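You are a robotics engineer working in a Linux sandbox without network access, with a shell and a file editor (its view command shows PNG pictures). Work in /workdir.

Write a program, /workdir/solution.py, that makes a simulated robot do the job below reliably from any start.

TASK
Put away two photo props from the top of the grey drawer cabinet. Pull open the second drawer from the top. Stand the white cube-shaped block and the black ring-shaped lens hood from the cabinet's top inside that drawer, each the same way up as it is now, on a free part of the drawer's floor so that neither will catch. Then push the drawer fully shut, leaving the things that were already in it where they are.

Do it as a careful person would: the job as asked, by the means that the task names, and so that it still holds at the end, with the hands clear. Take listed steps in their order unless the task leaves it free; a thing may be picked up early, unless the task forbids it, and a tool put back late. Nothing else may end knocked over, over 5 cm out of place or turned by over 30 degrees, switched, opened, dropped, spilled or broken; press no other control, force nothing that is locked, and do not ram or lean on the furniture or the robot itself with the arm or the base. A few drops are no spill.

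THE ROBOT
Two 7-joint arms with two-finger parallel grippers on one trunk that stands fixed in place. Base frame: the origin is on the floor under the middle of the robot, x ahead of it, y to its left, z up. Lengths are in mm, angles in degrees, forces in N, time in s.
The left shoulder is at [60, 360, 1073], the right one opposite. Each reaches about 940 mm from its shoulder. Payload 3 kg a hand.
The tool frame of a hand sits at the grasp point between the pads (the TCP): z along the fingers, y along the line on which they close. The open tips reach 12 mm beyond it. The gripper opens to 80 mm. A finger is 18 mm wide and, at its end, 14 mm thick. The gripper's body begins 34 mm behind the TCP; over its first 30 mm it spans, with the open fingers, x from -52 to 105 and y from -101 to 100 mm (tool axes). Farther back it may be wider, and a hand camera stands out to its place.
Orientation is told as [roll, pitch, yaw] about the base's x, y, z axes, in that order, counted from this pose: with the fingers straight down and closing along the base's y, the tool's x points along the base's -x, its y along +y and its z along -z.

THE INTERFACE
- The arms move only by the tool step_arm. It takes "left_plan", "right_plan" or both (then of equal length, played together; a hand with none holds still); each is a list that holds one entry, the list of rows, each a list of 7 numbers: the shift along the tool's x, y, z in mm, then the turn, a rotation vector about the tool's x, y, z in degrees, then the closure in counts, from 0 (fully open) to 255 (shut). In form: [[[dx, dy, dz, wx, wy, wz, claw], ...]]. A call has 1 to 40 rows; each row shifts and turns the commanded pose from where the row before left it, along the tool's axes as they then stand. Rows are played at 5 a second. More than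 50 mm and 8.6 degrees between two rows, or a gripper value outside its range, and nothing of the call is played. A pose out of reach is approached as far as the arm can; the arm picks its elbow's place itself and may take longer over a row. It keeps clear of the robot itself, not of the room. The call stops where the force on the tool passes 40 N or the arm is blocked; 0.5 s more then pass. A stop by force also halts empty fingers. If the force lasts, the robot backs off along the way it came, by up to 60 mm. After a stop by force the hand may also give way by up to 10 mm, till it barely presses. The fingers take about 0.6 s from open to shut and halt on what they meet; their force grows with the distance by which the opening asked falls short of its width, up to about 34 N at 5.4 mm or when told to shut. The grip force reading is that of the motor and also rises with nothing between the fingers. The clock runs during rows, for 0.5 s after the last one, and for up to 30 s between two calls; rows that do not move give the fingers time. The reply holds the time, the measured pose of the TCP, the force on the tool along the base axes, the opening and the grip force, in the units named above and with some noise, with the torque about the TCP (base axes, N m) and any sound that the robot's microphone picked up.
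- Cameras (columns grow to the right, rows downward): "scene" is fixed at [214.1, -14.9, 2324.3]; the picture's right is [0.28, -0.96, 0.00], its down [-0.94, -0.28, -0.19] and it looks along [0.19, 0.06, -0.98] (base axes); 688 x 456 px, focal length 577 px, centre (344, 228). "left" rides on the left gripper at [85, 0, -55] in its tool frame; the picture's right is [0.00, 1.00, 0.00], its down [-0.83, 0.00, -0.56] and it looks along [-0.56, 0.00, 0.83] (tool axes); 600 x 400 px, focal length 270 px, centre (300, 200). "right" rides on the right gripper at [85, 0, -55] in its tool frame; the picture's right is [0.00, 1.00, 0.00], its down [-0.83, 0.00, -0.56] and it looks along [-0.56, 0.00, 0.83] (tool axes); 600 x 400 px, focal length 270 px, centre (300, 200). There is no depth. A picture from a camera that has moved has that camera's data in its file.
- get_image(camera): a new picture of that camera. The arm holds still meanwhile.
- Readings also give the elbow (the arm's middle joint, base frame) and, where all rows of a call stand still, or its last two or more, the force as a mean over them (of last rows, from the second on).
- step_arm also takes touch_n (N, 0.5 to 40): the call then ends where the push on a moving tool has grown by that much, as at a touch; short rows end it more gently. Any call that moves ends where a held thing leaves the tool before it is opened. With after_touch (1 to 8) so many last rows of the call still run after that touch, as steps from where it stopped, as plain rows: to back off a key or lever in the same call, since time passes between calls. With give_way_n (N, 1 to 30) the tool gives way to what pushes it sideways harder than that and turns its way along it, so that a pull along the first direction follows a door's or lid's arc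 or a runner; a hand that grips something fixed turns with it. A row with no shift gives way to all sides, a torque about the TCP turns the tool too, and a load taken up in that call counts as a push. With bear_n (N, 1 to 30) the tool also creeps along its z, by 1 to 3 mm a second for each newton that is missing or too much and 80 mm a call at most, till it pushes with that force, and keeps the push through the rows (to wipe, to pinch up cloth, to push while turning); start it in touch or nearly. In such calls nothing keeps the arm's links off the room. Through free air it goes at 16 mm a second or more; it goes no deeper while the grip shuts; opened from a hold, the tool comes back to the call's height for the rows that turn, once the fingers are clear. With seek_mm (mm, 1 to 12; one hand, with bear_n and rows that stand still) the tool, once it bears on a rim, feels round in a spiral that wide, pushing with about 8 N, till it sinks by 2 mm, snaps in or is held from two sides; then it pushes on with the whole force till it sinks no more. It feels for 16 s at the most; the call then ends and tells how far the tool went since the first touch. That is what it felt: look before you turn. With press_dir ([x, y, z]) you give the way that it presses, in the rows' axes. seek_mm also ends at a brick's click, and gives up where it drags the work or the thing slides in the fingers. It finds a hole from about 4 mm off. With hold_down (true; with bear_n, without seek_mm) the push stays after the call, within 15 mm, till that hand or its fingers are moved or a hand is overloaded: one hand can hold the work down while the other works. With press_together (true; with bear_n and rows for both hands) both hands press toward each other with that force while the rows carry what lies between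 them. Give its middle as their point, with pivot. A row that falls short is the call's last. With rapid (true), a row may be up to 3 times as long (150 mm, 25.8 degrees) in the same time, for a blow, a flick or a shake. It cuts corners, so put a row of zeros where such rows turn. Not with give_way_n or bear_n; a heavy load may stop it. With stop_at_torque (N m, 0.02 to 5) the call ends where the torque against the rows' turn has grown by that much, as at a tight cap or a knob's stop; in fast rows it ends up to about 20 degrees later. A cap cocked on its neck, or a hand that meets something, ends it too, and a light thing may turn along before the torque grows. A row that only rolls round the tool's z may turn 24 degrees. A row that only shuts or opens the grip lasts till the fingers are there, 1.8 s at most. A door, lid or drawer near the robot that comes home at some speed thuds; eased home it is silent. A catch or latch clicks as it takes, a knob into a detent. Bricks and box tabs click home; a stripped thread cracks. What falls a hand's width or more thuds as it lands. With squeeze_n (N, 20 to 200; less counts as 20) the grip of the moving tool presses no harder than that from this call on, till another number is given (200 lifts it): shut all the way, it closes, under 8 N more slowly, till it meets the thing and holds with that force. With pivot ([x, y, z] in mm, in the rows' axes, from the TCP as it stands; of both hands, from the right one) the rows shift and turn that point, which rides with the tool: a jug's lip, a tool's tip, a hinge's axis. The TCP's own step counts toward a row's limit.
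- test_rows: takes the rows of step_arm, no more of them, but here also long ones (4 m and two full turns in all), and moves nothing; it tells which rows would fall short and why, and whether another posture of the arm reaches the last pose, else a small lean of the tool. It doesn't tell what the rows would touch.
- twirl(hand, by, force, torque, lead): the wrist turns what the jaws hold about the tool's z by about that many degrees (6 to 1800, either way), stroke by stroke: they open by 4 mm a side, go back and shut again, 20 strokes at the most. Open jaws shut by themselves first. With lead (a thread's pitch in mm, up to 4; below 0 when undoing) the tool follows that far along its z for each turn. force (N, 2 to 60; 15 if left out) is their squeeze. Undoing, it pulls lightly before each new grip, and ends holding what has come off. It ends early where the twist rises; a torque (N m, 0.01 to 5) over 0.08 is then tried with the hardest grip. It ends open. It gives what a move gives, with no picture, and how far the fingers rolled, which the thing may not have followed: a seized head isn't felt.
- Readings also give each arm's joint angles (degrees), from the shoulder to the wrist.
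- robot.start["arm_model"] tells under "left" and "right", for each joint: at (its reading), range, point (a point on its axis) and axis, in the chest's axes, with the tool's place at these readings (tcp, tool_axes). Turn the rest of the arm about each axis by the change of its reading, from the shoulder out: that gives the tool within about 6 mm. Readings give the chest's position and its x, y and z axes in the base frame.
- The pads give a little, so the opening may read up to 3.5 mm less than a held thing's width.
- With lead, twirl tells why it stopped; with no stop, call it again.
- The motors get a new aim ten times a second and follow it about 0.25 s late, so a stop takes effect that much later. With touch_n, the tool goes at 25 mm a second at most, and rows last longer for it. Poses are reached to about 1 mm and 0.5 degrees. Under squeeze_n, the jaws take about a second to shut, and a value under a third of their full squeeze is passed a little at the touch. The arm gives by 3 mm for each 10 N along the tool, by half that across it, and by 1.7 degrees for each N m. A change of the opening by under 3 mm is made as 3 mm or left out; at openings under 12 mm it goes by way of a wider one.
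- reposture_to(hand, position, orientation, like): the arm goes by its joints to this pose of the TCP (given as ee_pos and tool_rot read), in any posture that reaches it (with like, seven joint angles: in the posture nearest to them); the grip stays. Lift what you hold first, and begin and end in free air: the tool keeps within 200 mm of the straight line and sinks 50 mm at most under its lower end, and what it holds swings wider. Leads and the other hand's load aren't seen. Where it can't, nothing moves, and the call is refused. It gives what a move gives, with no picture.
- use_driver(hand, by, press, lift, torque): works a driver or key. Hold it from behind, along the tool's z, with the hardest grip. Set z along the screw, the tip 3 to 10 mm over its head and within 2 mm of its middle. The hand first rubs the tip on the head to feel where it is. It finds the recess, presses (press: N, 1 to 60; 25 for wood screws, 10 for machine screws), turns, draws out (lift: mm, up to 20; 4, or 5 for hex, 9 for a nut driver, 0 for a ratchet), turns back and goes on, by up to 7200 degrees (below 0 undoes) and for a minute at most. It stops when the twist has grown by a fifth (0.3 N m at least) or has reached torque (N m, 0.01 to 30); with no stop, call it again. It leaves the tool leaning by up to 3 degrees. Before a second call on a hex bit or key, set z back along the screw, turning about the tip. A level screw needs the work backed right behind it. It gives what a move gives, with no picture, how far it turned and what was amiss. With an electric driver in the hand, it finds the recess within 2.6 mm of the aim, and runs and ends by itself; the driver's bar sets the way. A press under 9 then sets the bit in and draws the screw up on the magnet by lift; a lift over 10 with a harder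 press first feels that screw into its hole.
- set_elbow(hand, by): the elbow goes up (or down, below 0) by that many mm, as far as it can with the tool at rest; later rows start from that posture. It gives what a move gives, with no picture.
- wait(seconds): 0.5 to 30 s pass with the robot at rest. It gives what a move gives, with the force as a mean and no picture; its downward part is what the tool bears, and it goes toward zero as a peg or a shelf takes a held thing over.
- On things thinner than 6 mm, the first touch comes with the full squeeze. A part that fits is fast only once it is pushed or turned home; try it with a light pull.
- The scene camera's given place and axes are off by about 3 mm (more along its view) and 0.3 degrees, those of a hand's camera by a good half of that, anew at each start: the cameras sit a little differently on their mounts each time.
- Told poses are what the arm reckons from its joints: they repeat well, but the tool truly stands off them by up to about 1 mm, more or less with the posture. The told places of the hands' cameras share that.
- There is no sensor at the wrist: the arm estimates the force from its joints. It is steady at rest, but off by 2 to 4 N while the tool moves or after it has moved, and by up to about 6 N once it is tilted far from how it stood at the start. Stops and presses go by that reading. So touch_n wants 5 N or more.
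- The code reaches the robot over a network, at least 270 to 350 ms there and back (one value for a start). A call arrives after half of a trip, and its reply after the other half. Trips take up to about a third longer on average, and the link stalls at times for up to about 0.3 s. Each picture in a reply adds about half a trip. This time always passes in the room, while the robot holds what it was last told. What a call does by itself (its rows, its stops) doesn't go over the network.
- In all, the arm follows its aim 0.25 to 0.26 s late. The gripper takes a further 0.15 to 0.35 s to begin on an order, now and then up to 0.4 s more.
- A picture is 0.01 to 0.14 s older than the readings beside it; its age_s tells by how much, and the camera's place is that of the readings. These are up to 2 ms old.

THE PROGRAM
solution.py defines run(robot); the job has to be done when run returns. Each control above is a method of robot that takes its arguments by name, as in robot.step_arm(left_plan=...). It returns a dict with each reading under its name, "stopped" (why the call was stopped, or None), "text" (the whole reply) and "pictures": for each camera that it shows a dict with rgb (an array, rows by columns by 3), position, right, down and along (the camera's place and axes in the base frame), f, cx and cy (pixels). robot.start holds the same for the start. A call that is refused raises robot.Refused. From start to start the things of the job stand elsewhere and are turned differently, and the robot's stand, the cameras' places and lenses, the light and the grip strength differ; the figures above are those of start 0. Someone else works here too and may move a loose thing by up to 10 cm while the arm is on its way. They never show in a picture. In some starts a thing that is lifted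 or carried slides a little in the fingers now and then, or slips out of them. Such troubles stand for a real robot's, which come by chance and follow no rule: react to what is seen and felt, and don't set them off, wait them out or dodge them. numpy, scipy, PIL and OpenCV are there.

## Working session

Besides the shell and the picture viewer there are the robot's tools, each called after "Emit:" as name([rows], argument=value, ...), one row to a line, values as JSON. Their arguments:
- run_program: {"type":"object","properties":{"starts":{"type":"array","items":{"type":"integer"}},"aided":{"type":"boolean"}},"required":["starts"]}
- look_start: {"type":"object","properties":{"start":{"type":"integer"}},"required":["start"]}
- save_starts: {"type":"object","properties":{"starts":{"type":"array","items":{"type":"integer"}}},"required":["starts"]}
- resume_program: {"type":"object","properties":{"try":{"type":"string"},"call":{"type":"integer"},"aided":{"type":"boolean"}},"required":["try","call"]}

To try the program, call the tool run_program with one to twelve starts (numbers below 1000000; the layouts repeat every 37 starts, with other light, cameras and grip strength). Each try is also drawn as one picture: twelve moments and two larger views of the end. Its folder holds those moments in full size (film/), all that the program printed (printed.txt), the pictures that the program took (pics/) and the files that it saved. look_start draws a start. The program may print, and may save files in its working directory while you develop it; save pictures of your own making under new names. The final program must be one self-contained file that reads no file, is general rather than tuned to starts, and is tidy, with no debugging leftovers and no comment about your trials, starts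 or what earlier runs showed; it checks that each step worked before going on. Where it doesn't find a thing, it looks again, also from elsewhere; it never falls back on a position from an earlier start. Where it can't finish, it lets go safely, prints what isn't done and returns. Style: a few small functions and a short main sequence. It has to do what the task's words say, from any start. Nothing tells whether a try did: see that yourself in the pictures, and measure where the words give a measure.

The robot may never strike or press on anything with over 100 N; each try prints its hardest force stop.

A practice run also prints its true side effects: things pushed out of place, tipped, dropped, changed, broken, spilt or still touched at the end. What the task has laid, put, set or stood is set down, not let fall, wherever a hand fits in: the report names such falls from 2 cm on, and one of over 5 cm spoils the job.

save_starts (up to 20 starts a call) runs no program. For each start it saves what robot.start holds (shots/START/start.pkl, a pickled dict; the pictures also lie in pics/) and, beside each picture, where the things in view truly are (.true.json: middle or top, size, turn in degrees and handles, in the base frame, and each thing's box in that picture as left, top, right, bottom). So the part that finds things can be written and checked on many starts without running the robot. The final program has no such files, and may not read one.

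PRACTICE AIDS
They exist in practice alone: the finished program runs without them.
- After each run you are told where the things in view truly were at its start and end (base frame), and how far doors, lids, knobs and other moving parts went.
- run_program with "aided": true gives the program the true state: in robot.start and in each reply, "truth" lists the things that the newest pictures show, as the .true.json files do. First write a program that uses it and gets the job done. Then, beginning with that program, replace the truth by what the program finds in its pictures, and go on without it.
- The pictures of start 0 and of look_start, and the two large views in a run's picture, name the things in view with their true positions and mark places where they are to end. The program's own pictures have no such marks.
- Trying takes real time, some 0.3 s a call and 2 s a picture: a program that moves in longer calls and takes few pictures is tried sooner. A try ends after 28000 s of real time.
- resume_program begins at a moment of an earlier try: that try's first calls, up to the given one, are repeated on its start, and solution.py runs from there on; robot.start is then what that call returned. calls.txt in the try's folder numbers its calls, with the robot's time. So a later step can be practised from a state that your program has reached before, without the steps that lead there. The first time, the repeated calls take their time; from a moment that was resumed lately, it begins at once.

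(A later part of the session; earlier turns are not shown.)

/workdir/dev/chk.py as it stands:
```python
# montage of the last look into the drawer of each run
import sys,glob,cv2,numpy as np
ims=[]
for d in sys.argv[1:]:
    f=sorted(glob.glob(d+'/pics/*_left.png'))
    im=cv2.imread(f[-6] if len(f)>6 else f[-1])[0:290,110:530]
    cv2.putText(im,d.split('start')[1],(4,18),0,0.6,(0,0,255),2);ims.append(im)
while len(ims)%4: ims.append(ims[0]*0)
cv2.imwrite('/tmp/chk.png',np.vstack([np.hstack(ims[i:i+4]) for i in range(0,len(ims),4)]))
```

View /tmp/s.png

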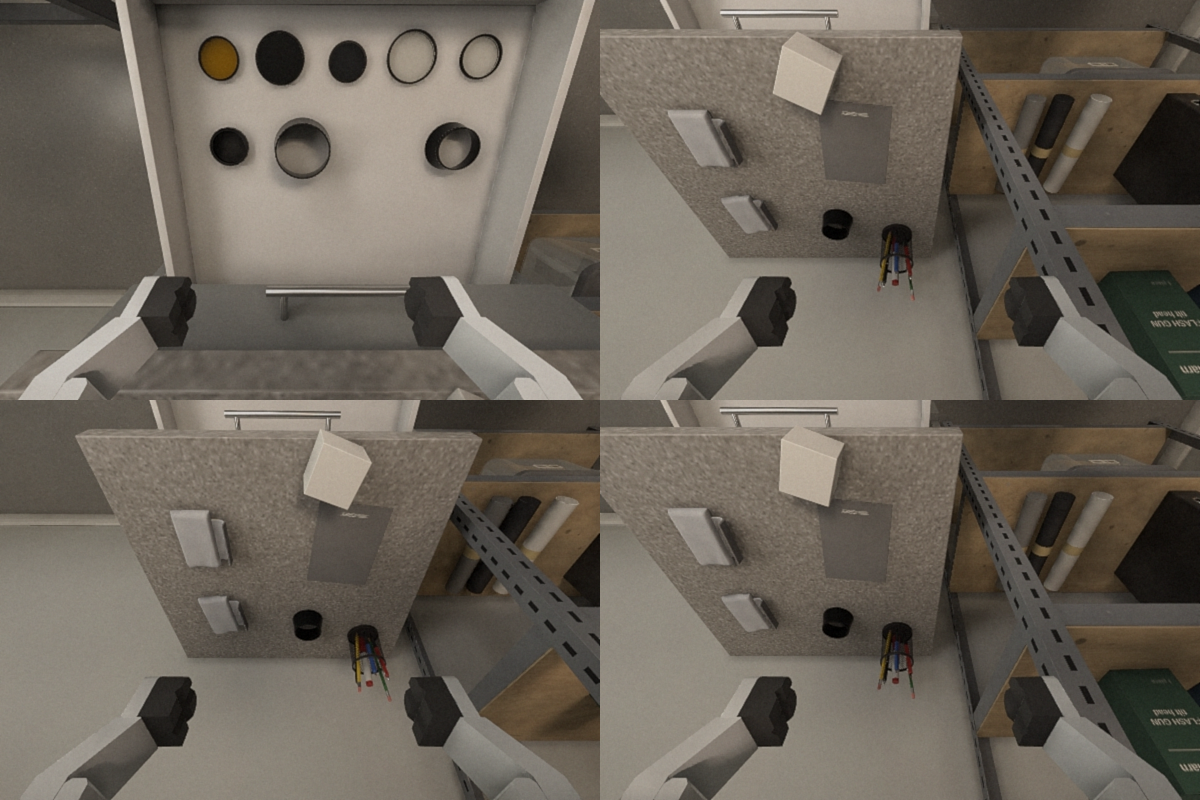

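Emit:
run_program(starts=[3012,3013,3014,3015,3016,3017,3018,3019,3020,3021,3022,3023])

```text
start 3012: the program ran to its end; ended at 229 s after 101 calls; force stops 0; side effects: none; picture: runs/031_start3012/film.png
truly, at the start (base frame, mm): second gear cabinet drawer middle [805.0, 240.0, 609.0], slid to 0.0 (shut 0.0, open 445.0); square display block middle [535.0, 247.0, 905.0], turned 24.0 degrees; fifty-five millimetre lens hood middle [809.0, 429.0, 891.0], turned 150.0 degrees; grey card middle [696.0, 301.0, 871.0], turned -51.0 degrees; pen middle [811.0, 529.0, 945.0], turned 46.0 degrees; pencil middle [840.0, 517.0, 959.0], turned 105.0 degrees; pen middle [803.0, 555.0, 945.0], turned -16.0 degrees; pencil middle [823.0, 579.0, 959.0], turned -74.0 degrees; pen middle [858.0, 540.0, 945.0], turned 163.0 degrees; marker pen middle [845.0, 558.0, 941.0], turned -28.0 degrees; pen pot middle [831.0, 548.0, 919.0], turned -135.0 degrees
truly, at the end (base frame, mm): second gear cabinet drawer middle [805.0, 240.0, 609.0], slid to -0.0 (shut 0.0, open 445.0)
truly, parts that move: second gear cabinet drawer slides from 0 (shut) to 445 (open) mm: 0 at the start, 0 to 368.8 on the way, -0 at the end; top gear cabinet drawer slides from 0 (shut) to 445 (open) mm: 0 at the start, 0 to 0 on the way, 0 at the end; third gear cabinet drawer slides from 0 (shut) to 445 (open) mm: 0 at the start, 0 to 0 on the way, 0 at the end; bottom gear cabinet drawer slides from 0 (shut) to 445 (open) mm: 0 at the start, 0 to 0 on the way, 0 at the end

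start 3013: the program ran to its end; ended at 258 s after 98 calls; force stops 0; side effects: none; picture: runs/031_start3013/film.png
truly, at the start (base frame, mm): second gear cabinet drawer middle [876.0, 240.0, 609.0], slid to 0.0 (shut 0.0, open 445.0); square display block middle [647.0, 227.0, 905.0], turned -41.0 degrees; fifty-five millimetre lens hood middle [864.0, 218.0, 891.0], turned 52.0 degrees; grey card middle [767.0, 301.0, 871.0], turned -51.0 degrees; pen middle [882.0, 529.0, 945.0], turned 46.0 degrees; pencil middle [911.0, 517.0, 959.0], turned 105.0 degrees; pen middle [874.0, 554.0, 945.0], turned -16.0 degrees; short spare divider middle [942.0, 98.0, 887.0], turned 52.0 degrees
truly, at the end (base frame, mm): second gear cabinet drawer middle [876.0, 240.0, 609.0], slid to -0.0 (shut 0.0, open 445.0)
truly, parts that move: second gear cabinet drawer slides from 0 (shut) to 445 (open) mm: 0 at the start, 0 to 399 on the way, -0 at the end; top gear cabinet drawer slides from 0 (shut) to 445 (open) mm: 0 at the start, 0 to 0 on the way, 0 at the end; third gear cabinet drawer slides from 0 (shut) to 445 (open) mm: 0 at the start, 0 to 0 on the way, 0 at the end; bottom gear cabinet drawer slides from 0 (shut) to 445 (open) mm: 0 at the start, 0 to 0 on the way, 0 at the end

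start 3014: the program ran to its end; ended at 309 s after 118 calls; force stops 0; side effects: none; picture: runs/031_start3014/film.png
truly, at the start (base frame, mm): second gear cabinet drawer middle [841.0, 346.0, 609.0], slid to 0.0 (shut 0.0, open 445.0); square display block middle [734.0, 232.0, 905.0], turned -35.0 degrees; fifty-five millimetre lens hood middle [812.0, 525.0, 891.0], turned -135.0 degrees
truly, at the end (base frame, mm): second gear cabinet drawer middle [841.0, 346.0, 609.0], slid to -0.0 (shut 0.0, open 445.0)
truly, parts that move: second gear cabinet drawer slides from 0 (shut) to 445 (open) mm: 0 at the start, 0 to 396.7 on the way, -0 at the end; top gear cabinet drawer slides from 0 (shut) to 445 (open) mm: 0 at the start, 0 to 0 on the way, 0 at the end; third gear cabinet drawer slides from 0 (shut) to 445 (open) mm: 0 at the start, 0 to 0 on the way, 0 at the end; bottom gear cabinet drawer slides from 0 (shut) to 445 (open) mm: 0 at the start, 0 to 0 on the way, 0 at the end
white block: it slipped out of the fingers

start 3015: the program ran to its end; ended at 242 s after 98 calls; force stops 0; side effects: none; picture: runs/031_start3015/film.png
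truly, at the start (base frame, mm): second gear cabinet drawer middle [841.0, 275.0, 609.0], slid to 0.0 (shut 0.0, open 445.0); square display block middle [853.0, 19.0, 905.0], turned -23.0 degrees; fifty-five millimetre lens hood middle [851.0, 226.0, 891.0], turned -47.0 degrees; grey card middle [732.0, 336.0, 871.0], turned -51.0 degrees; pen middle [846.0, 564.0, 945.0], turned 46.0 degrees; pencil middle [875.0, 553.0, 959.0], turned 105.0 degrees
truly, at the end (base frame, mm): second gear cabinet drawer middle [841.0, 275.0, 609.0], slid to -0.0 (shut 0.0, open 445.0)
truly, parts that move: second gear cabinet drawer slides from 0 (shut) to 445 (open) mm: 0 at the start, 0 to 397.7 on the way, -0 at the end; top gear cabinet drawer slides from 0 (shut) to 445 (open) mm: 0 at the start, 0 to 0 on the way, 0 at the end; third gear cabinet drawer slides from 0 (shut) to 445 (open) mm: 0 at the start, 0 to 0 on the way, 0 at the end; bottom gear cabinet drawer slides from 0 (shut) to 445 (open) mm: 0 at the start, 0 to 0 on the way, 0 at the end

start 3016: the program ran to its end; ended at 255 s after 98 calls; force stops 0; side effects: none; picture: runs/031_start3016/film.png
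truly, at the start (base frame, mm): second gear cabinet drawer middle [876.0, 311.0, 609.0], slid to 0.0 (shut 0.0, open 445.0); square display block middle [780.0, 202.0, 905.0], turned -119.0 degrees; fifty-five millimetre lens hood middle [934.0, 330.0, 891.0], turned -78.0 degrees; grey card middle [767.0, 371.0, 871.0], turned -51.0 degrees
truly, at the end (base frame, mm): second gear cabinet drawer middle [876.0, 311.0, 609.0], slid to -0.0 (shut 0.0, open 445.0)
truly, parts that move: second gear cabinet drawer slides from 0 (shut) to 445 (open) mm: 0 at the start, 0 to 398.2 on the way, -0 at the end; top gear cabinet drawer slides from 0 (shut) to 445 (open) mm: 0 at the start, 0 to 0 on the way, 0 at the end; third gear cabinet drawer slides from 0 (shut) to 445 (open) mm: 0 at the start, 0 to 0 on the way, 0 at the end; bottom gear cabinet drawer slides from 0 (shut) to 445 (open) mm: 0 at the start, 0 to 0 on the way, 0 at the end

start 3017: the program ran to its end; ended at 242 s after 98 calls; force stops 0; side effects: none; picture: runs/031_start3017/film.png
truly, at the start (base frame, mm): second gear cabinet drawer middle [770.0, 275.0, 609.0], slid to 0.0 (shut 0.0, open 445.0); square display block middle [668.0, 141.0, 905.0], turned -30.0 degrees; fifty-five millimetre lens hood middle [810.0, 320.0, 891.0], turned -46.0 degrees; grey card middle [661.0, 336.0, 871.0], turned -51.0 degrees; pen middle [776.0, 564.0, 945.0], turned 46.0 degrees; pencil middle [805.0, 552.0, 959.0], turned 105.0 degrees; short spare divider middle [836.0, 133.0, 887.0], turned 52.0 degrees; pen middle [768.0, 590.0, 945.0], turned -16.0 degrees; top gear cabinet drawer middle [770.0, 275.0, 744.0], slid to 0.0 (shut 0.0, open 445.0); pen middle [823.0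, 576.0, 945.0], turned 163.0 degrees; pencil middle [788.0, 614.0, 959.0], turned -74.0 degrees; pen pot middle [796.0, 583.0, 919.0], turned -135.0 degrees; marker pen middle [809.0, 594.0, 941.0], turned -28.0 degrees
truly, at the end (base frame, mm): second gear cabinet drawer middle [770.0, 275.0, 609.0], slid to -0.0 (shut 0.0, open 445.0)
truly, parts that move: second gear cabinet drawer slides from 0 (shut) to 445 (open) mm: 0 at the start, 0 to 349.6 on the way, -0 at the end; top gear cabinet drawer slides from 0 (shut) to 445 (open) mm: 0 at the start, 0 to 0 on the way, 0 at the end; third gear cabinet drawer slides from 0 (shut) to 445 (open) mm: 0 at the start, 0 to 0 on the way, 0 at the end; bottom gear cabinet drawer slides from 0 (shut) to 445 (open) mm: 0 at the start, 0 to 0 on the way, 0 at the end

start 3018: the program ran to its end; ended at 285 s after 119 calls; force stops 0; side effects: none; picture: runs/031_start3018/film.png
truly, at the start (base frame, mm): second gear cabinet drawer middle [770.0, 275.0, 609.0], slid to 0.0 (shut 0.0, open 445.0); square display block middle [771.0, 43.0, 905.0], turned 47.0 degrees; fifty-five millimetre lens hood middle [933.0, 401.0, 891.0], turned -123.0 degrees; grey card middle [661.0, 336.0, 871.0], turned -51.0 degrees; pencil middle [805.0, 552.0, 959.0], turned 105.0 degrees; pen middle [776.0, 564.0, 945.0], turned 46.0 degrees; short spare divider middle [836.0, 133.0, 887.0], turned 52.0 degrees; pen middle [768.0, 590.0, 945.0], turned -16.0 degrees; pen middle [823.0, 576.0, 945.0], turned 163.0 degrees; pencil middle [788.0, 614.0, 959.0], turned -74.0 degrees
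truly, at the end (base frame, mm): second gear cabinet drawer middle [770.0, 275.0, 609.0], slid to -0.0 (shut 0.0, open 445.0)
truly, parts that move: second gear cabinet drawer slides from 0 (shut) to 445 (open) mm: 0 at the start, 0 to 345.7 on the way, -0 at the end; top gear cabinet drawer slides from 0 (shut) to 445 (open) mm: 0 at the start, 0 to 0 on the way, 0 at the end; third gear cabinet drawer slides from 0 (shut) to 445 (open) mm: 0 at the start, 0 to 0 on the way, 0 at the end; bottom gear cabinet drawer slides from 0 (shut) to 445 (open) mm: 0 at the start, 0 to 0 on the way, 0 at the end

start 3019: the program ran to its end; ended at 256 s after 98 calls; force stops 0; side effects: none; picture: runs/031_start3019/film.png
truly, at the start (base frame, mm): second gear cabinet drawer middle [841.0, 346.0, 609.0], slid to 0.0 (shut 0.0, open 445.0); square display block middle [747.0, 169.0, 905.0], turned -42.0 degrees; fifty-five millimetre lens hood middle [936.0, 432.0, 891.0], turned -69.0 degrees; grey card middle [732.0, 407.0, 871.0], turned -51.0 degrees
truly, at the end (base frame, mm): second gear cabinet drawer middle [841.0, 346.0, 609.0], slid to 0.0 (shut 0.0, open 445.0)
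truly, parts that move: second gear cabinet drawer slides from 0 (shut) to 445 (open) mm: 0 at the start, 0 to 396.2 on the way, 0 at the end; top gear cabinet drawer slides from 0 (shut) to 445 (open) mm: 0 at the start, 0 to 0 on the way, 0 at the end; third gear cabinet drawer slides from 0 (shut) to 445 (open) mm: 0 at the start, 0 to 0 on the way, 0 at the end; bottom gear cabinet drawer slides from 0 (shut) to 445 (open) mm: 0 at the start, 0 to 0 on the way, 0 at the end

start 3020: the program ran to its end; ended at 247 s after 101 calls; force stops 0; side effects: none; picture: runs/031_start3020/film.png
truly, at the start (base frame, mm): second gear cabinet drawer middle [805.0, 240.0, 609.0], slid to 0.0 (shut 0.0, open 445.0); square display block middle [617.0, 162.0, 905.0], turned 166.0 degrees; fifty-five millimetre lens hood middle [794.0, 213.0, 891.0], turned -18.0 degrees; grey card middle [697.0, 301.0, 871.0], turned -51.0 degrees; pen middle [811.0, 529.0, 945.0], turned 46.0 degrees
truly, at the end (base frame, mm): second gear cabinet drawer middle [805.0, 240.0, 609.0], slid to -0.0 (shut 0.0, open 445.0)
truly, parts that move: second gear cabinet drawer slides from 0 (shut) to 445 (open) mm: 0 at the start, 0 to 368.6 on the way, -0 at the end; top gear cabinet drawer slides from 0 (shut) to 445 (open) mm: 0 at the start, 0 to 0 on the way, 0 at the end; third gear cabinet drawer slides from 0 (shut) to 445 (open) mm: 0 at the start, 0 to 0 on the way, 0 at the end; bottom gear cabinet drawer slides from 0 (shut) to 445 (open) mm: 0 at the start, 0 to 0 on the way, 0 at the end

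start 3021: the program ran to its end; ended at 255 s after 98 calls; force stops 0; side effects: none; picture: runs/031_start3021/film.png
truly, at the start (base frame, mm): second gear cabinet drawer middle [841.0, 275.0, 609.0], slid to 0.0 (shut 0.0, open 445.0); square display block middle [620.0, 258.0, 905.0], turned -132.0 degrees; fifty-five millimetre lens hood middle [829.0, 251.0, 891.0], turned -92.0 degrees; grey card middle [732.0, 336.0, 871.0], turned -51.0 degrees
truly, at the end (base frame, mm): second gear cabinet drawer middle [841.0, 275.0, 609.0], slid to 0.0 (shut 0.0, open 445.0)
truly, parts that move: second gear cabinet drawer slides from 0 (shut) to 445 (open) mm: 0 at the start, 0 to 399.6 on the way, 0 at the end; top gear cabinet drawer slides from 0 (shut) to 445 (open) mm: 0 at the start, 0 to 0 on the way, 0 at the end; third gear cabinet drawer slides from 0 (shut) to 445 (open) mm: 0 at the start, 0 to 0 on the way, 0 at the end; bottom gear cabinet drawer slides from 0 (shut) to 445 (open) mm: 0 at the start, 0 to 0 on the way, 0 at the end

start 3022: the program ran to its end; ended at 332 s after 139 calls; force stops 0; side effects: none; picture: runs/031_start3022/film.png
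truly, at the start (base frame, mm): second gear cabinet drawer middle [770.0, 346.0, 609.0], slid to 0.0 (shut 0.0, open 445.0); square display block middle [914.0, 132.0, 905.0], turned -71.0 degrees; fifty-five millimetre lens hood middle [894.0, 497.0, 891.0], turned -87.0 degrees; grey card middle [661.0, 407.0, 871.0], turned -51.0 degrees; pen middle [775.0, 635.0, 945.0], turned 46.0 degrees; short spare divider middle [836.0, 204.0, 887.0], turned 52.0 degrees; pencil middle [804.0, 623.0, 959.0], turned 105.0 degrees; boxed flash middle [413.0, 810.0, 1177.0], turned -42.0 degrees; pen middle [768.0, 661.0, 945.0], turned -16.0 degrees
truly, at the end (base frame, mm): second gear cabinet drawer middle [770.0, 346.0, 609.0], slid to -0.0 (shut 0.0, open 445.0)
truly, parts that move: second gear cabinet drawer slides from 0 (shut) to 445 (open) mm: 0 at the start, 0 to 348.7 on the way, -0 at the end; top gear cabinet drawer slides from 0 (shut) to 445 (open) mm: 0 at the start, 0 to 0 on the way, 0 at the end; third gear cabinet drawer slides from 0 (shut) to 445 (open) mm: 0 at the start, 0 to 0 on the way, 0 at the end; bottom gear cabinet drawer slides from 0 (shut) to 445 (open) mm: 0 at the start, 0 to 0 on the way, 0 at the end
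white block: it slipped out of the fingers

start 3023: the program ran to its end; ended at 293 s after 119 calls; force stops 0; side effects: none; picture: runs/031_start3023/film.png
truly, at the start (base frame, mm): second gear cabinet drawer middle [876.0, 240.0, 609.0], slid to 0.0 (shut 0.0, open 445.0); square display block middle [906.0, 226.0, 905.0], turned 25.0 degrees; fifty-five millimetre lens hood middle [940.0, 434.0, 891.0], turned 23.0 degrees; grey card middle [767.0, 301.0, 871.0], turned -51.0 degrees; boxed flash middle [520.0, 704.0, 1177.0], turned -42.0 degrees; pen middle [882.0, 529.0, 945.0], turned 46.0 degrees; pen middle [874.0, 555.0, 945.0], turned -16.0 degrees
truly, at the end (base frame, mm): second gear cabinet drawer middle [876.0, 240.0, 609.0], slid to 0.0 (shut 0.0, open 445.0)
truly, parts that move: second gear cabinet drawer slides from 0 (shut) to 445 (open) mm: 0 at the start, 0 to 398.8 on the way, 0 at the end; top gear cabinet drawer slides from 0 (shut) to 445 (open) mm: 0 at the start, 0 to 0 on the way, 0 at the end; third gear cabinet drawer slides from 0 (shut) to 445 (open) mm: 0 at the start, 0 to 0 on the way, 0 at the end; bottom gear cabinet drawer slides from 0 (shut) to 445 (open) mm: 0 at the start, 0 to 0 on the way, 0 at the end
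```

```bash
cd /workdir; python dev/chk.py runs/031_start*; python - <<'E'
import glob,cv2,numpy as np
rows=[]
for s,idx in (('3014',(7,12)),('3022',(7,12,17))):
    f=sorted(glob.glob(f'/workdir/runs/031_start{s}/pics/*_left.png'));print([x[-12:-9] for x in f])
    ims=[cv2.imread(f[i])[:300,40:520] for i in idx]
    while len(ims)<3: ims.append(ims[0]*0)
    rows.append(np.hstack(ims))
cv2.imwrite('/tmp/s.png',np.vstack(rows))
E
for s in 3014 3022; do sed -n 50,80p runs/031_start$s/calls.txt | cut -c1-130; done | head -70
```

```text
['000', '005', '008', '010', '033', '038', '040', '043', '046', '051', '064', '066', '069', '071', '076', '089', '092', '094', '096', '102', '115', '117', '120', '122', '127', '145']
['000', '005', '008', '010', '033', '038', '041', '043', '046', '051', '066', '069', '071', '074', '079', '091', '093', '096', '098', '103', '116', '118', '121', '123', '128', '141', '143', '145', '147', '152', '171']
50 121.9 s get_image
51 124.8 s step_arm
52 125.3 s get_image
53 127.3 s step_arm
54 127.7 s get_image
55 129.7 s step_arm
56 131.0 s reposture_to
57 145.4 s step_arm
58 145.8 s get_image
59 147.2 s step_arm
60 150.5 s step_arm
61 152.7 s step_arm
62 158.2 s step_arm
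63 161.8 s step_arm
64 163.2 s step_arm
65 165.5 s step_arm
66 168.8 s step_arm
67 174.5 s reposture_to
68 176.9 s step_arm
69 177.2 s get_image
70 180.2 s step_arm
71 180.6 s get_image
72 184.2 s step_arm
73 184.7 s get_image
74 187.5 s step_arm
75 187.9 s get_image
76 189.9 s step_arm
77 191.8 s reposture_to
78 202.3 s step_arm
79 202.7 s get_image
80 204.7 s step_arm
50 120.2 s step_arm
51 120.7 s get_image
52 124.4 s step_arm
53 124.7 s get_image
54 127.0 s step_arm
55 127.4 s get_image
56 129.1 s step_arm
57 130.4 s reposture_to
58 138.2 s step_arm
59 138.5 s get_image
60 139.9 s step_arm
61 143.0 s step_arm
62 145.2 s step_arm
63 147.7 s step_arm
64 149.6 s step_arm
65 152.0 s step_arm
66 154.4 s step_arm
67 155.9 s reposture_to
68 158.3 s step_arm
69 158.7 s get_image
70 161.6 s step_arm
71 162.0 s get_image
72 165.7 s step_arm
73 166.0 s get_image
74 168.3 s step_arm
75 168.8 s get_image
76 170.7 s step_arm
77 172.6 s reposture_to
78 179.8 s step_arm
79 180.2 s get_image
80 181.6 s step_arm
```

View /tmp/chk.png

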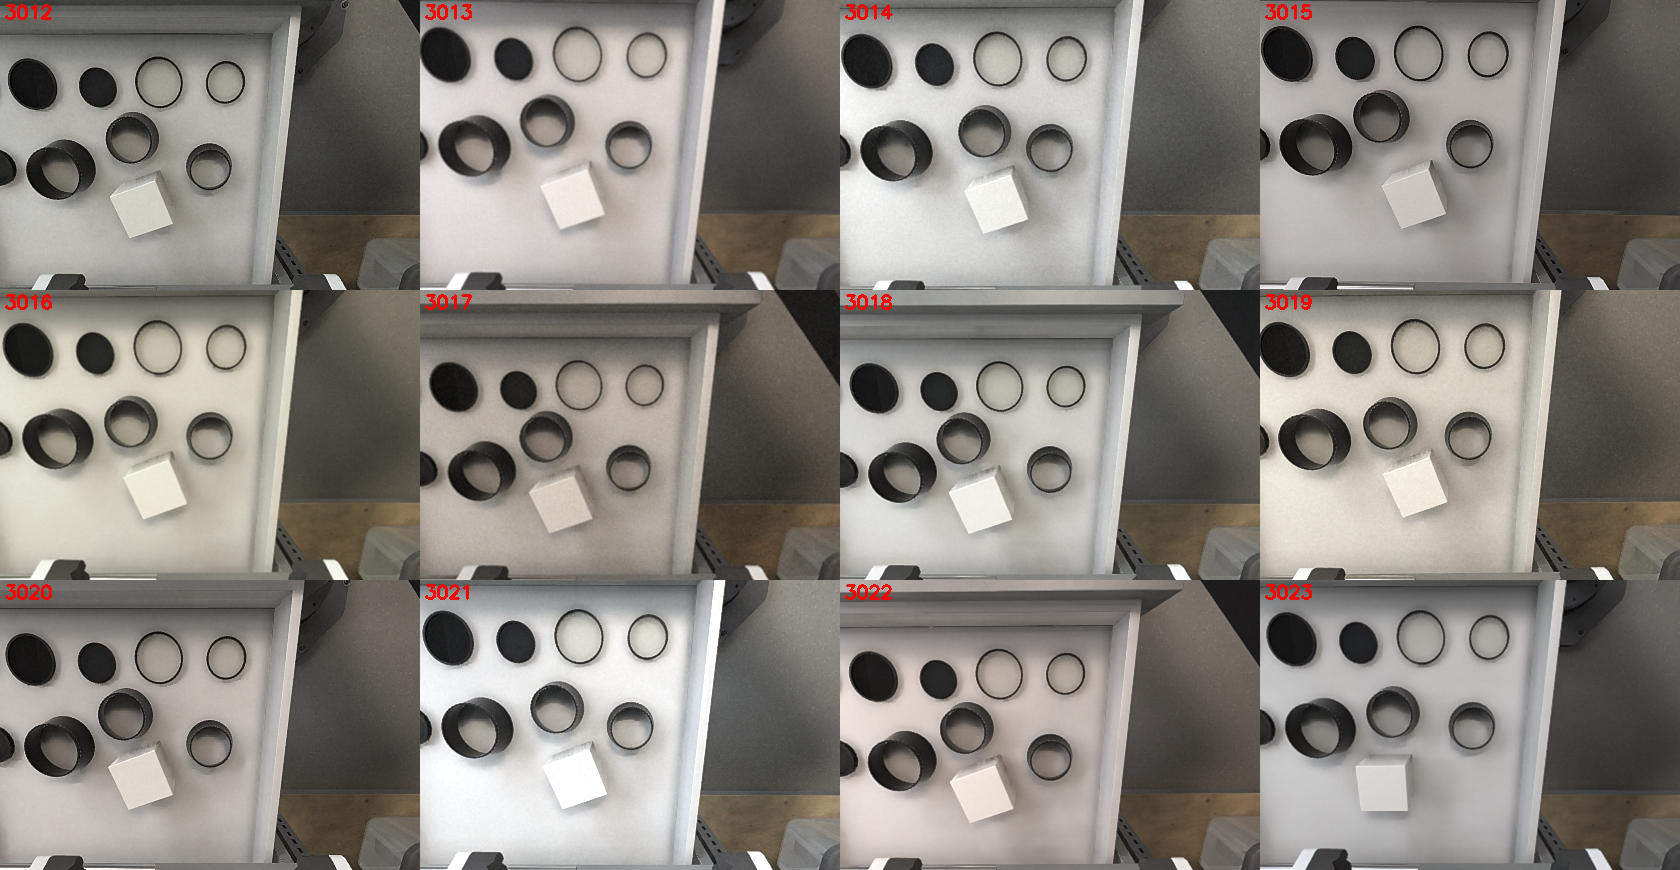

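View /tmp/s.png

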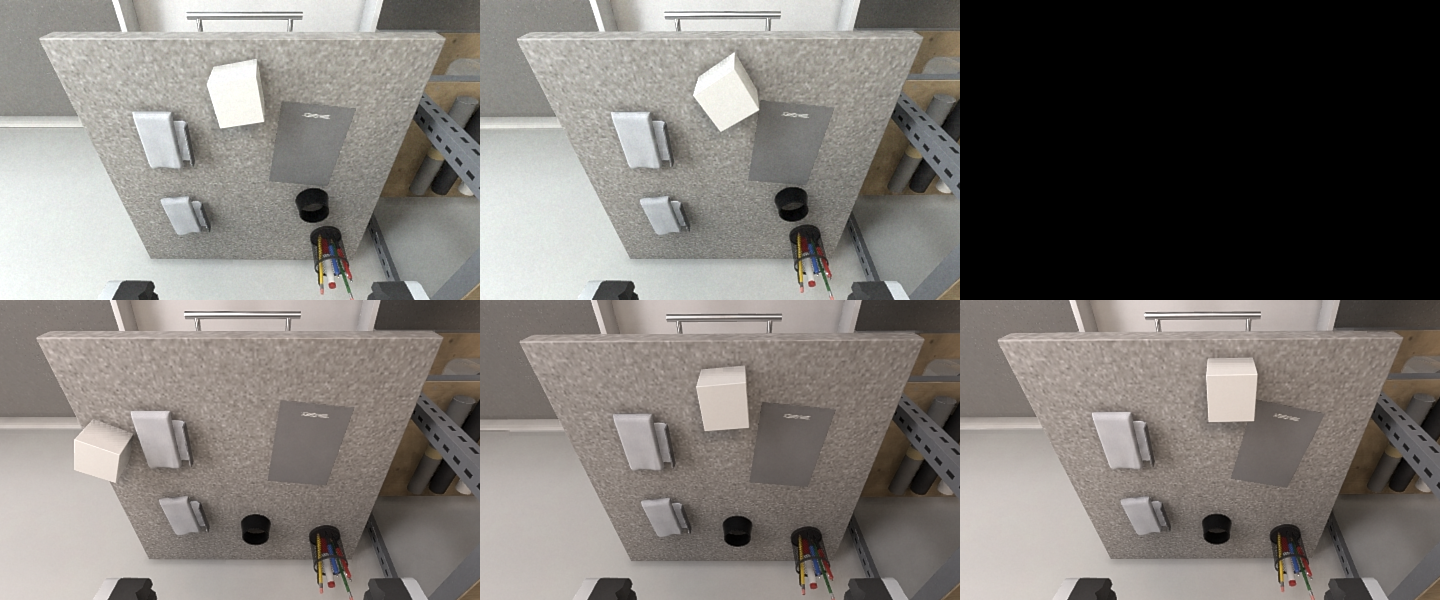

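Emit:
run_program(starts=[3024,3025,3026,3027,3028,3029,3030,3031,3032,3033,3034,3035])

```text
start 3024: the program ran to its end; ended at 243 s after 102 calls; force stops 0; side effects: none; picture: runs/032_start3024/film.png
truly, at the start (base frame, mm): second gear cabinet drawer middle [805.0, 240.0, 609.0], slid to 0.0 (shut 0.0, open 445.0); square display block middle [764.0, 160.0, 905.0], turned -126.0 degrees; fifty-five millimetre lens hood middle [871.0, 390.0, 891.0], turned -94.0 degrees; grey card middle [697.0, 301.0, 871.0], turned -51.0 degrees; pen middle [811.0, 529.0, 945.0], turned 46.0 degrees; pen middle [804.0, 554.0, 945.0], turned -16.0 degrees; pencil middle [840.0, 517.0, 959.0], turned 105.0 degrees; pencil middle [823.0, 579.0, 959.0], turned -74.0 degrees; pen middle [859.0, 540.0, 945.0], turned 163.0 degrees; marker pen middle [845.0, 558.0, 941.0], turned -28.0 degrees; pen pot middle [832.0, 548.0, 919.0], turned -135.0 degrees
truly, at the end (base frame, mm): second gear cabinet drawer middle [805.0, 240.0, 609.0], slid to -0.0 (shut 0.0, open 445.0)
truly, parts that move: second gear cabinet drawer slides from 0 (shut) to 445 (open) mm: 0 at the start, 0 to 358.3 on the way, -0 at the end; top gear cabinet drawer slides from 0 (shut) to 445 (open) mm: 0 at the start, 0 to 0 on the way, 0 at the end; third gear cabinet drawer slides from 0 (shut) to 445 (open) mm: 0 at the start, 0 to 0 on the way, 0 at the end; bottom gear cabinet drawer slides from 0 (shut) to 445 (open) mm: 0 at the start, 0 to 0 on the way, 0 at the end

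start 3025: the program ran to its end; ended at 254 s after 98 calls; force stops 0; side effects: none; picture: runs/032_start3025/film.png
truly, at the start (base frame, mm): second gear cabinet drawer middle [876.0, 240.0, 609.0], slid to 0.0 (shut 0.0, open 445.0); square display block middle [861.0, 1.0, 905.0], turned -18.0 degrees; fifty-five millimetre lens hood middle [923.0, 265.0, 891.0], turned -142.0 degrees; grey card middle [767.0, 301.0, 871.0], turned -51.0 degrees; pen middle [882.0, 529.0, 945.0], turned 46.0 degrees; pen middle [874.0, 555.0, 945.0], turned -16.0 degrees; pencil middle [894.0, 579.0, 959.0], turned -74.0 degrees; pen pot middle [902.0, 548.0, 919.0], turned -135.0 degrees; marker pen middle [915.0, 558.0, 941.0], turned -28.0 degrees; short spare divider middle [942.0, 98.0, 887.0], turned 52.0 degrees; top gear cabinet drawer middle [876.0, 240.0, 744.0], slid to 0.0 (shut 0.0, open 445.0)
truly, at the end (base frame, mm): second gear cabinet drawer middle [876.0, 240.0, 609.0], slid to -0.0 (shut 0.0, open 445.0)
truly, parts that move: second gear cabinet drawer slides from 0 (shut) to 445 (open) mm: 0 at the start, 0 to 399.6 on the way, -0 at the end; top gear cabinet drawer slides from 0 (shut) to 445 (open) mm: 0 at the start, 0 to 0 on the way, 0 at the end; third gear cabinet drawer slides from 0 (shut) to 445 (open) mm: 0 at the start, 0 to 0 on the way, 0 at the end; bottom gear cabinet drawer slides from 0 (shut) to 445 (open) mm: 0 at the start, 0 to 0 on the way, 0 at the end

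start 3026: the program ran to its end; ended at 248 s after 98 calls; force stops 0; side effects: none; picture: runs/032_start3026/film.png
truly, at the start (base frame, mm): second gear cabinet drawer middle [841.0, 275.0, 609.0], slid to 0.0 (shut 0.0, open 445.0); square display block middle [615.0, 240.0, 905.0], turned 9.0 degrees; fifty-five millimetre lens hood middle [871.0, 308.0, 891.0], turned 143.0 degrees; grey card middle [732.0, 336.0, 871.0], turned -51.0 degrees; short spare divider middle [907.0, 133.0, 887.0], turned 52.0 degrees
truly, at the end (base frame, mm): second gear cabinet drawer middle [841.0, 275.0, 609.0], slid to -0.0 (shut 0.0, open 445.0)
truly, parts that move: second gear cabinet drawer slides from 0 (shut) to 445 (open) mm: 0 at the start, 0 to 396.6 on the way, -0 at the end; top gear cabinet drawer slides from 0 (shut) to 445 (open) mm: 0 at the start, 0 to 0 on the way, 0 at the end; third gear cabinet drawer slides from 0 (shut) to 445 (open) mm: 0 at the start, 0 to 0 on the way, 0 at the end; bottom gear cabinet drawer slides from 0 (shut) to 445 (open) mm: 0 at the start, 0 to 0 on the way, 0 at the end

start 3027: the program ran to its end; ended at 245 s after 101 calls; force stops 0; side effects: none; picture: runs/032_start3027/film.png
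truly, at the start (base frame, mm): second gear cabinet drawer middle [805.0, 240.0, 609.0], slid to 0.0 (shut 0.0, open 445.0); square display block middle [634.0, 166.0, 905.0], turned 135.0 degrees; fifty-five millimetre lens hood middle [886.0, 306.0, 891.0], turned 61.0 degrees; grey card middle [697.0, 301.0, 871.0], turned -51.0 degrees; boxed flash middle [449.0, 704.0, 1177.0], turned -42.0 degrees
truly, at the end (base frame, mm): second gear cabinet drawer middle [805.0, 240.0, 609.0], slid to -0.0 (shut 0.0, open 445.0)
truly, parts that move: second gear cabinet drawer slides from 0 (shut) to 445 (open) mm: 0 at the start, 0 to 368.7 on the way, -0 at the end; top gear cabinet drawer slides from 0 (shut) to 445 (open) mm: 0 at the start, 0 to 0 on the way, 0 at the end; third gear cabinet drawer slides from 0 (shut) to 445 (open) mm: 0 at the start, 0 to 0 on the way, 0 at the end; bottom gear cabinet drawer slides from 0 (shut) to 445 (open) mm: 0 at the start, 0 to 0 on the way, 0 at the end

start 3028: the program ran to its end; ended at 245 s after 98 calls; force stops 0; side effects: none; picture: runs/032_start3028/film.png
truly, at the start (base frame, mm): second gear cabinet drawer middle [876.0, 311.0, 609.0], slid to 0.0 (shut 0.0, open 445.0); square display block middle [876.0, 43.0, 905.0], turned 88.0 degrees; fifty-five millimetre lens hood middle [936.0, 405.0, 891.0], turned -35.0 degrees; grey card middle [767.0, 371.0, 871.0], turned -51.0 degrees; pen middle [882.0, 600.0, 945.0], turned 46.0 degrees
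truly, at the end (base frame, mm): second gear cabinet drawer middle [876.0, 311.0, 609.0], slid to 0.0 (shut 0.0, open 445.0)
truly, parts that move: second gear cabinet drawer slides from 0 (shut) to 445 (open) mm: 0 at the start, 0 to 396.8 on the way, 0 at the end; top gear cabinet drawer slides from 0 (shut) to 445 (open) mm: 0 at the start, 0 to 0 on the way, 0 at the end; third gear cabinet drawer slides from 0 (shut) to 445 (open) mm: 0 at the start, 0 to 0 on the way, 0 at the end; bottom gear cabinet drawer slides from 0 (shut) to 445 (open) mm: 0 at the start, 0 to 0 on the way, 0 at the end

start 3029: the program ran to its end; ended at 13 s after 6 calls; force stops 0; side effects: none; picture: runs/032_start3029/film.png
truly, at the start (base frame, mm): second gear cabinet drawer middle [450.0, 739.0, 609.0], slid to 0.0 (shut 0.0, open 445.0); square display block middle [487.0, 552.0, 905.0], turned 151.0 degrees; fifty-five millimetre lens hood middle [484.0, 919.0, 891.0], turned 84.0 degrees; grey card middle [330.0, 705.0, 871.0], turned -6.0 degrees; short spare divider middle [597.0, 685.0, 887.0], turned 97.0 degrees
truly, at the end (base frame, mm): second gear cabinet drawer middle [450.0, 739.0, 609.0], slid to 0.0 (shut 0.0, open 445.0); square display block middle [487.0, 552.0, 905.0], turned 151.0 degrees; fifty-five millimetre lens hood middle [484.0, 919.0, 891.0], turned 84.0 degrees; short spare divider middle [597.0, 685.0, 887.0], turned 97.0 degrees; grey card middle [330.0, 705.0, 871.0], turned -6.0 degrees; top gear cabinet drawer middle [450.0, 739.0, 744.0], slid to 0.0 (shut 0.0, open 445.0)
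truly, parts that move: second gear cabinet drawer slides from 0 (shut) to 445 (open) mm: 0 at the start, 0 to 0 on the way, 0 at the end; top gear cabinet drawer slides from 0 (shut) to 445 (open) mm: 0 at the start, 0 to 0 on the way, 0 at the end
Not done: opening the drawer, standing the props in it, shutting the drawer, drawing the hand back (the robot's own mounting plate stands in the drawer's way)

start 3030: the program ran to its end; ended at 250 s after 98 calls; force stops 0; side effects: none; picture: runs/032_start3030/film.png
truly, at the start (base frame, mm): second gear cabinet drawer middle [841.0, 275.0, 609.0], slid to 0.0 (shut 0.0, open 445.0); square display block middle [810.0, 229.0, 905.0], turned 67.0 degrees; fifty-five millimetre lens hood middle [908.0, 381.0, 891.0], turned -6.0 degrees; grey card middle [732.0, 336.0, 871.0], turned -51.0 degrees
truly, at the end (base frame, mm): second gear cabinet drawer middle [841.0, 275.0, 609.0], slid to -0.0 (shut 0.0, open 445.0)
truly, parts that move: second gear cabinet drawer slides from 0 (shut) to 445 (open) mm: 0 at the start, 0 to 399.1 on the way, -0 at the end; top gear cabinet drawer slides from 0 (shut) to 445 (open) mm: 0 at the start, 0 to 0 on the way, 0 at the end; third gear cabinet drawer slides from 0 (shut) to 445 (open) mm: 0 at the start, 0 to 0 on the way, 0 at the end; bottom gear cabinet drawer slides from 0 (shut) to 445 (open) mm: 0 at the start, 0 to 0 on the way, 0 at the end

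start 3031: the program ran to its end; ended at 308 s after 118 calls; force stops 0; side effects: none; picture: runs/032_start3031/film.png
truly, at the start (base frame, mm): second gear cabinet drawer middle [841.0, 275.0, 609.0], slid to 0.0 (shut 0.0, open 445.0); square display block middle [686.0, 153.0, 905.0], turned 53.0 degrees; fifty-five millimetre lens hood middle [841.0, 424.0, 891.0], turned -37.0 degrees; grey card middle [732.0, 336.0, 871.0], turned -51.0 degrees
truly, at the end (base frame, mm): second gear cabinet drawer middle [841.0, 275.0, 609.0], slid to -0.0 (shut 0.0, open 445.0)
truly, parts that move: second gear cabinet drawer slides from 0 (shut) to 445 (open) mm: 0 at the start, 0 to 398.1 on the way, -0 at the end; top gear cabinet drawer slides from 0 (shut) to 445 (open) mm: 0 at the start, 0 to 0 on the way, 0 at the end; third gear cabinet drawer slides from 0 (shut) to 445 (open) mm: 0 at the start, 0 to 0 on the way, 0 at the end; bottom gear cabinet drawer slides from 0 (shut) to 445 (open) mm: 0 at the start, 0 to 0 on the way, 0 at the end
lens hood: it slipped out of the fingers

start 3032: the program ran to its end; ended at 344 s after 145 calls; force stops 0; side effects: none; picture: runs/032_start3032/film.png
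truly, at the start (base frame, mm): second gear cabinet drawer middle [841.0, 134.0, 609.0], slid to 0.0 (shut 0.0, open 445.0); square display block middle [821.0, 90.0, 905.0], turned -114.0 degrees; fifty-five millimetre lens hood middle [965.0, 278.0, 891.0], turned 4.0 degrees; grey card middle [732.0, 194.0, 871.0], turned -51.0 degrees; pen middle [846.0, 423.0, 945.0], turned 46.0 degrees; pencil middle [875.0, 411.0, 959.0], turned 105.0 degrees; pen middle [839.0, 448.0, 945.0], turned -16.0 degrees; pencil middle [858.0, 473.0, 959.0], turned -74.0 degrees; pen middle [894.0, 434.0, 945.0], turned 163.0 degrees; boxed flash middle [484.0, 598.0, 1177.0], turned -42.0 degrees; marker pen middle [880.0, 452.0, 941.0], turned -28.0 degrees; pen pot middle [867.0, 442.0, 919.0], turned -135.0 degrees
truly, at the end (base frame, mm): second gear cabinet drawer middle [841.0, 134.0, 609.0], slid to 0.0 (shut 0.0, open 445.0); boxed flash middle [484.0, 598.0, 1177.0], turned -42.0 degrees
truly, parts that move: second gear cabinet drawer slides from 0 (shut) to 445 (open) mm: 0 at the start, 0 to 349.1 on the way, 0 at the end; top gear cabinet drawer slides from 0 (shut) to 445 (open) mm: 0 at the start, 0 to 0 on the way, 0 at the end; third gear cabinet drawer slides from 0 (shut) to 445 (open) mm: 0 at the start, 0 to 0 on the way, 0 at the end; bottom gear cabinet drawer slides from 0 (shut) to 445 (open) mm: 0 at the start, 0 to 0 on the way, 0 at the end
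lens hood: it slipped out of the fingers

start 3033: the program ran to its end; ended at 252 s after 98 calls; force stops 0; side effects: none; picture: runs/032_start3033/film.png
truly, at the start (base frame, mm): second gear cabinet drawer middle [841.0, 346.0, 609.0], slid to 0.0 (shut 0.0, open 445.0); square display block middle [858.0, 69.0, 905.0], turned -110.0 degrees; fifty-five millimetre lens hood middle [751.0, 217.0, 891.0], turned -128.0 degrees; grey card middle [732.0, 407.0, 871.0], turned -51.0 degrees
truly, at the end (base frame, mm): second gear cabinet drawer middle [841.0, 346.0, 609.0], slid to 0.0 (shut 0.0, open 445.0)
truly, parts that move: second gear cabinet drawer slides from 0 (shut) to 445 (open) mm: 0 at the start, 0 to 396.7 on the way, 0 at the end; top gear cabinet drawer slides from 0 (shut) to 445 (open) mm: 0 at the start, 0 to 0 on the way, 0 at the end; third gear cabinet drawer slides from 0 (shut) to 445 (open) mm: 0 at the start, 0 to 0 on the way, 0 at the end; bottom gear cabinet drawer slides from 0 (shut) to 445 (open) mm: 0 at the start, 0 to 0 on the way, 0 at the end

start 3034: the program ran to its end; ended at 232 s after 101 calls; force stops 0; side effects: none; picture: runs/032_start3034/film.png
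truly, at the start (base frame, mm): second gear cabinet drawer middle [805.0, 240.0, 609.0], slid to 0.0 (shut 0.0, open 445.0); square display block middle [532.0, 247.0, 905.0], turned -119.0 degrees; fifty-five millimetre lens hood middle [884.0, 344.0, 891.0], turned 177.0 degrees; grey card middle [697.0, 301.0, 871.0], turned -51.0 degrees; pen middle [811.0, 529.0, 945.0], turned 46.0 degrees; pencil middle [840.0, 517.0, 959.0], turned 105.0 degrees; pen middle [804.0, 554.0, 945.0], turned -16.0 degrees; pencil middle [823.0, 579.0, 959.0], turned -74.0 degrees; short spare divider middle [871.0, 98.0, 887.0], turned 52.0 degrees; pen middle [859.0, 540.0, 945.0], turned 163.0 degrees; marker pen middle [845.0, 558.0, 941.0], turned -28.0 degrees; pen pot middle [832.0, 548.0, 919.0], turned -135.0 degrees
truly, at the end (base frame, mm): second gear cabinet drawer middle [805.0, 240.0, 609.0], slid to -0.0 (shut 0.0, open 445.0)
truly, parts that move: second gear cabinet drawer slides from 0 (shut) to 445 (open) mm: 0 at the start, 0 to 367.4 on the way, -0 at the end; top gear cabinet drawer slides from 0 (shut) to 445 (open) mm: 0 at the start, 0 to 0 on the way, 0 at the end; third gear cabinet drawer slides from 0 (shut) to 445 (open) mm: 0 at the start, 0 to 0 on the way, 0 at the end; bottom gear cabinet drawer slides from 0 (shut) to 445 (open) mm: 0 at the start, 0 to 0 on the way, 0 at the end

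start 3035: the program ran to its end; ended at 159 s after 80 calls; force stops 0; side effects: display block tipped; square display block was let fall 3 cm into its place; picture: runs/032_start3035/film.png
truly, at the start (base frame, mm): second gear cabinet drawer middle [805.0, 310.0, 609.0], slid to 0.0 (shut 0.0, open 445.0); square display block middle [807.0, 62.0, 905.0], turned 151.0 degrees; fifty-five millimetre lens hood middle [942.0, 457.0, 891.0], turned 9.0 degrees; grey card middle [697.0, 371.0, 871.0], turned -51.0 degrees; short spare divider middle [871.0, 169.0, 887.0], turned 52.0 degrees; pencil middle [840.0, 588.0, 959.0], turned 105.0 degrees
truly, at the end (base frame, mm): second gear cabinet drawer middle [524.0, 29.0, 609.0], slid to 398.2 (shut 0.0, open 445.0); square display block middle [847.0, 102.0, 919.0], turned 168.0 degrees; second gear cabinet drawer inside top [569.0, 74.0, 593.0], turned -45.0 degrees; fifty-five millimetre lens hood middle [942.0, 457.0, 891.0], turned 9.0 degrees
truly, parts that move: second gear cabinet drawer slides from 0 (shut) to 445 (open) mm: 0 at the start, 0 to 398.2 on the way, 398.2 at the end; top gear cabinet drawer slides from 0 (shut) to 445 (open) mm: 0 at the start, 0 to 0 on the way, 0 at the end; third gear cabinet drawer slides from 0 (shut) to 445 (open) mm: 0 at the start, 0 to 0 on the way, 0 at the end; bottom gear cabinet drawer slides from 0 (shut) to 445 (open) mm: 0 at the start, 0 to 0 on the way, 0 at the end
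white block: it slipped out of the fingers
Not done: standing the props in it, shutting the drawer, drawing the hand back (the white block is not to be seen)
```

Emit:
run_program(starts=[3036])

```text
start 3036: the program ran to its end; ended at 297 s after 118 calls; force stops 0; side effects: none; picture: runs/033_start3036/film.png
truly, at the start (base frame, mm): second gear cabinet drawer middle [805.0, 311.0, 609.0], slid to 0.0 (shut 0.0, open 445.0); square display block middle [734.0, 222.0, 905.0], turned 8.0 degrees; fifty-five millimetre lens hood middle [848.0, 340.0, 891.0], turned 1.0 degrees; grey card middle [696.0, 371.0, 871.0], turned -51.0 degrees; short spare divider middle [871.0, 169.0, 887.0], turned 52.0 degrees; pen middle [811.0, 600.0, 945.0], turned 46.0 degrees; pencil middle [840.0, 588.0, 959.0], turned 105.0 degrees; top gear cabinet drawer middle [805.0, 311.0, 744.0], slid to 0.0 (shut 0.0, open 445.0); pen middle [803.0, 625.0, 945.0], turned -16.0 degrees
truly, at the end (base frame, mm): second gear cabinet drawer middle [805.0, 311.0, 609.0], slid to -0.0 (shut 0.0, open 445.0)
truly, parts that move: second gear cabinet drawer slides from 0 (shut) to 445 (open) mm: 0 at the start, 0 to 398.8 on the way, -0 at the end; top gear cabinet drawer slides from 0 (shut) to 445 (open) mm: 0 at the start, 0 to 0 on the way, 0 at the end; third gear cabinet drawer slides from 0 (shut) to 445 (open) mm: 0 at the start, 0 to 0 on the way, 0 at the end; bottom gear cabinet drawer slides from 0 (shut) to 445 (open) mm: 0 at the start, 0 to 0 on the way, 0 at the end
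lens hood: it slipped out of the fingers
```

```bash
cd /workdir; python dev/chk.py $(ls -d runs/032_start* runs/033_start* | grep -v 3029); python - <<'E'
import glob,cv2,numpy as np
f=sorted(glob.glob(f'/workdir/runs/032_start3035/pics/*_left.png'));print([x[-12:-9] for x in f])
ims=[cv2.imread(f[i]) for i in (7,9,12,13,16,20)]
cv2.imwrite('/tmp/s.png',np.vstack([np.hstack(ims[:3]),np.hstack(ims[3:])]))
E
sed -n 40,56p runs/032_start3035/calls.txt
```

```text
['000', '005', '008', '010', '033', '038', '040', '043', '045', '051', '064', '066', '069', '071', '078', '080', '083', '085', '093', '095', '097', '100']
40 90.5 s step_arm
41 92.6 s step_arm
42 95.2 s step_arm
43 97.2 s step_arm
44 99.3 s step_arm
45 102.6 s step_arm
46 104.1 s reposture_to
47 106.4 s step_arm
48 106.7 s get_image
49 109.4 s step_arm
50 109.7 s get_image
51 113.3 s step_arm
52 113.5 s get_image
53 115.7 s step_arm
54 116.0 s get_image
55 117.7 s step_arm
56 119.0 s reposture_to
```

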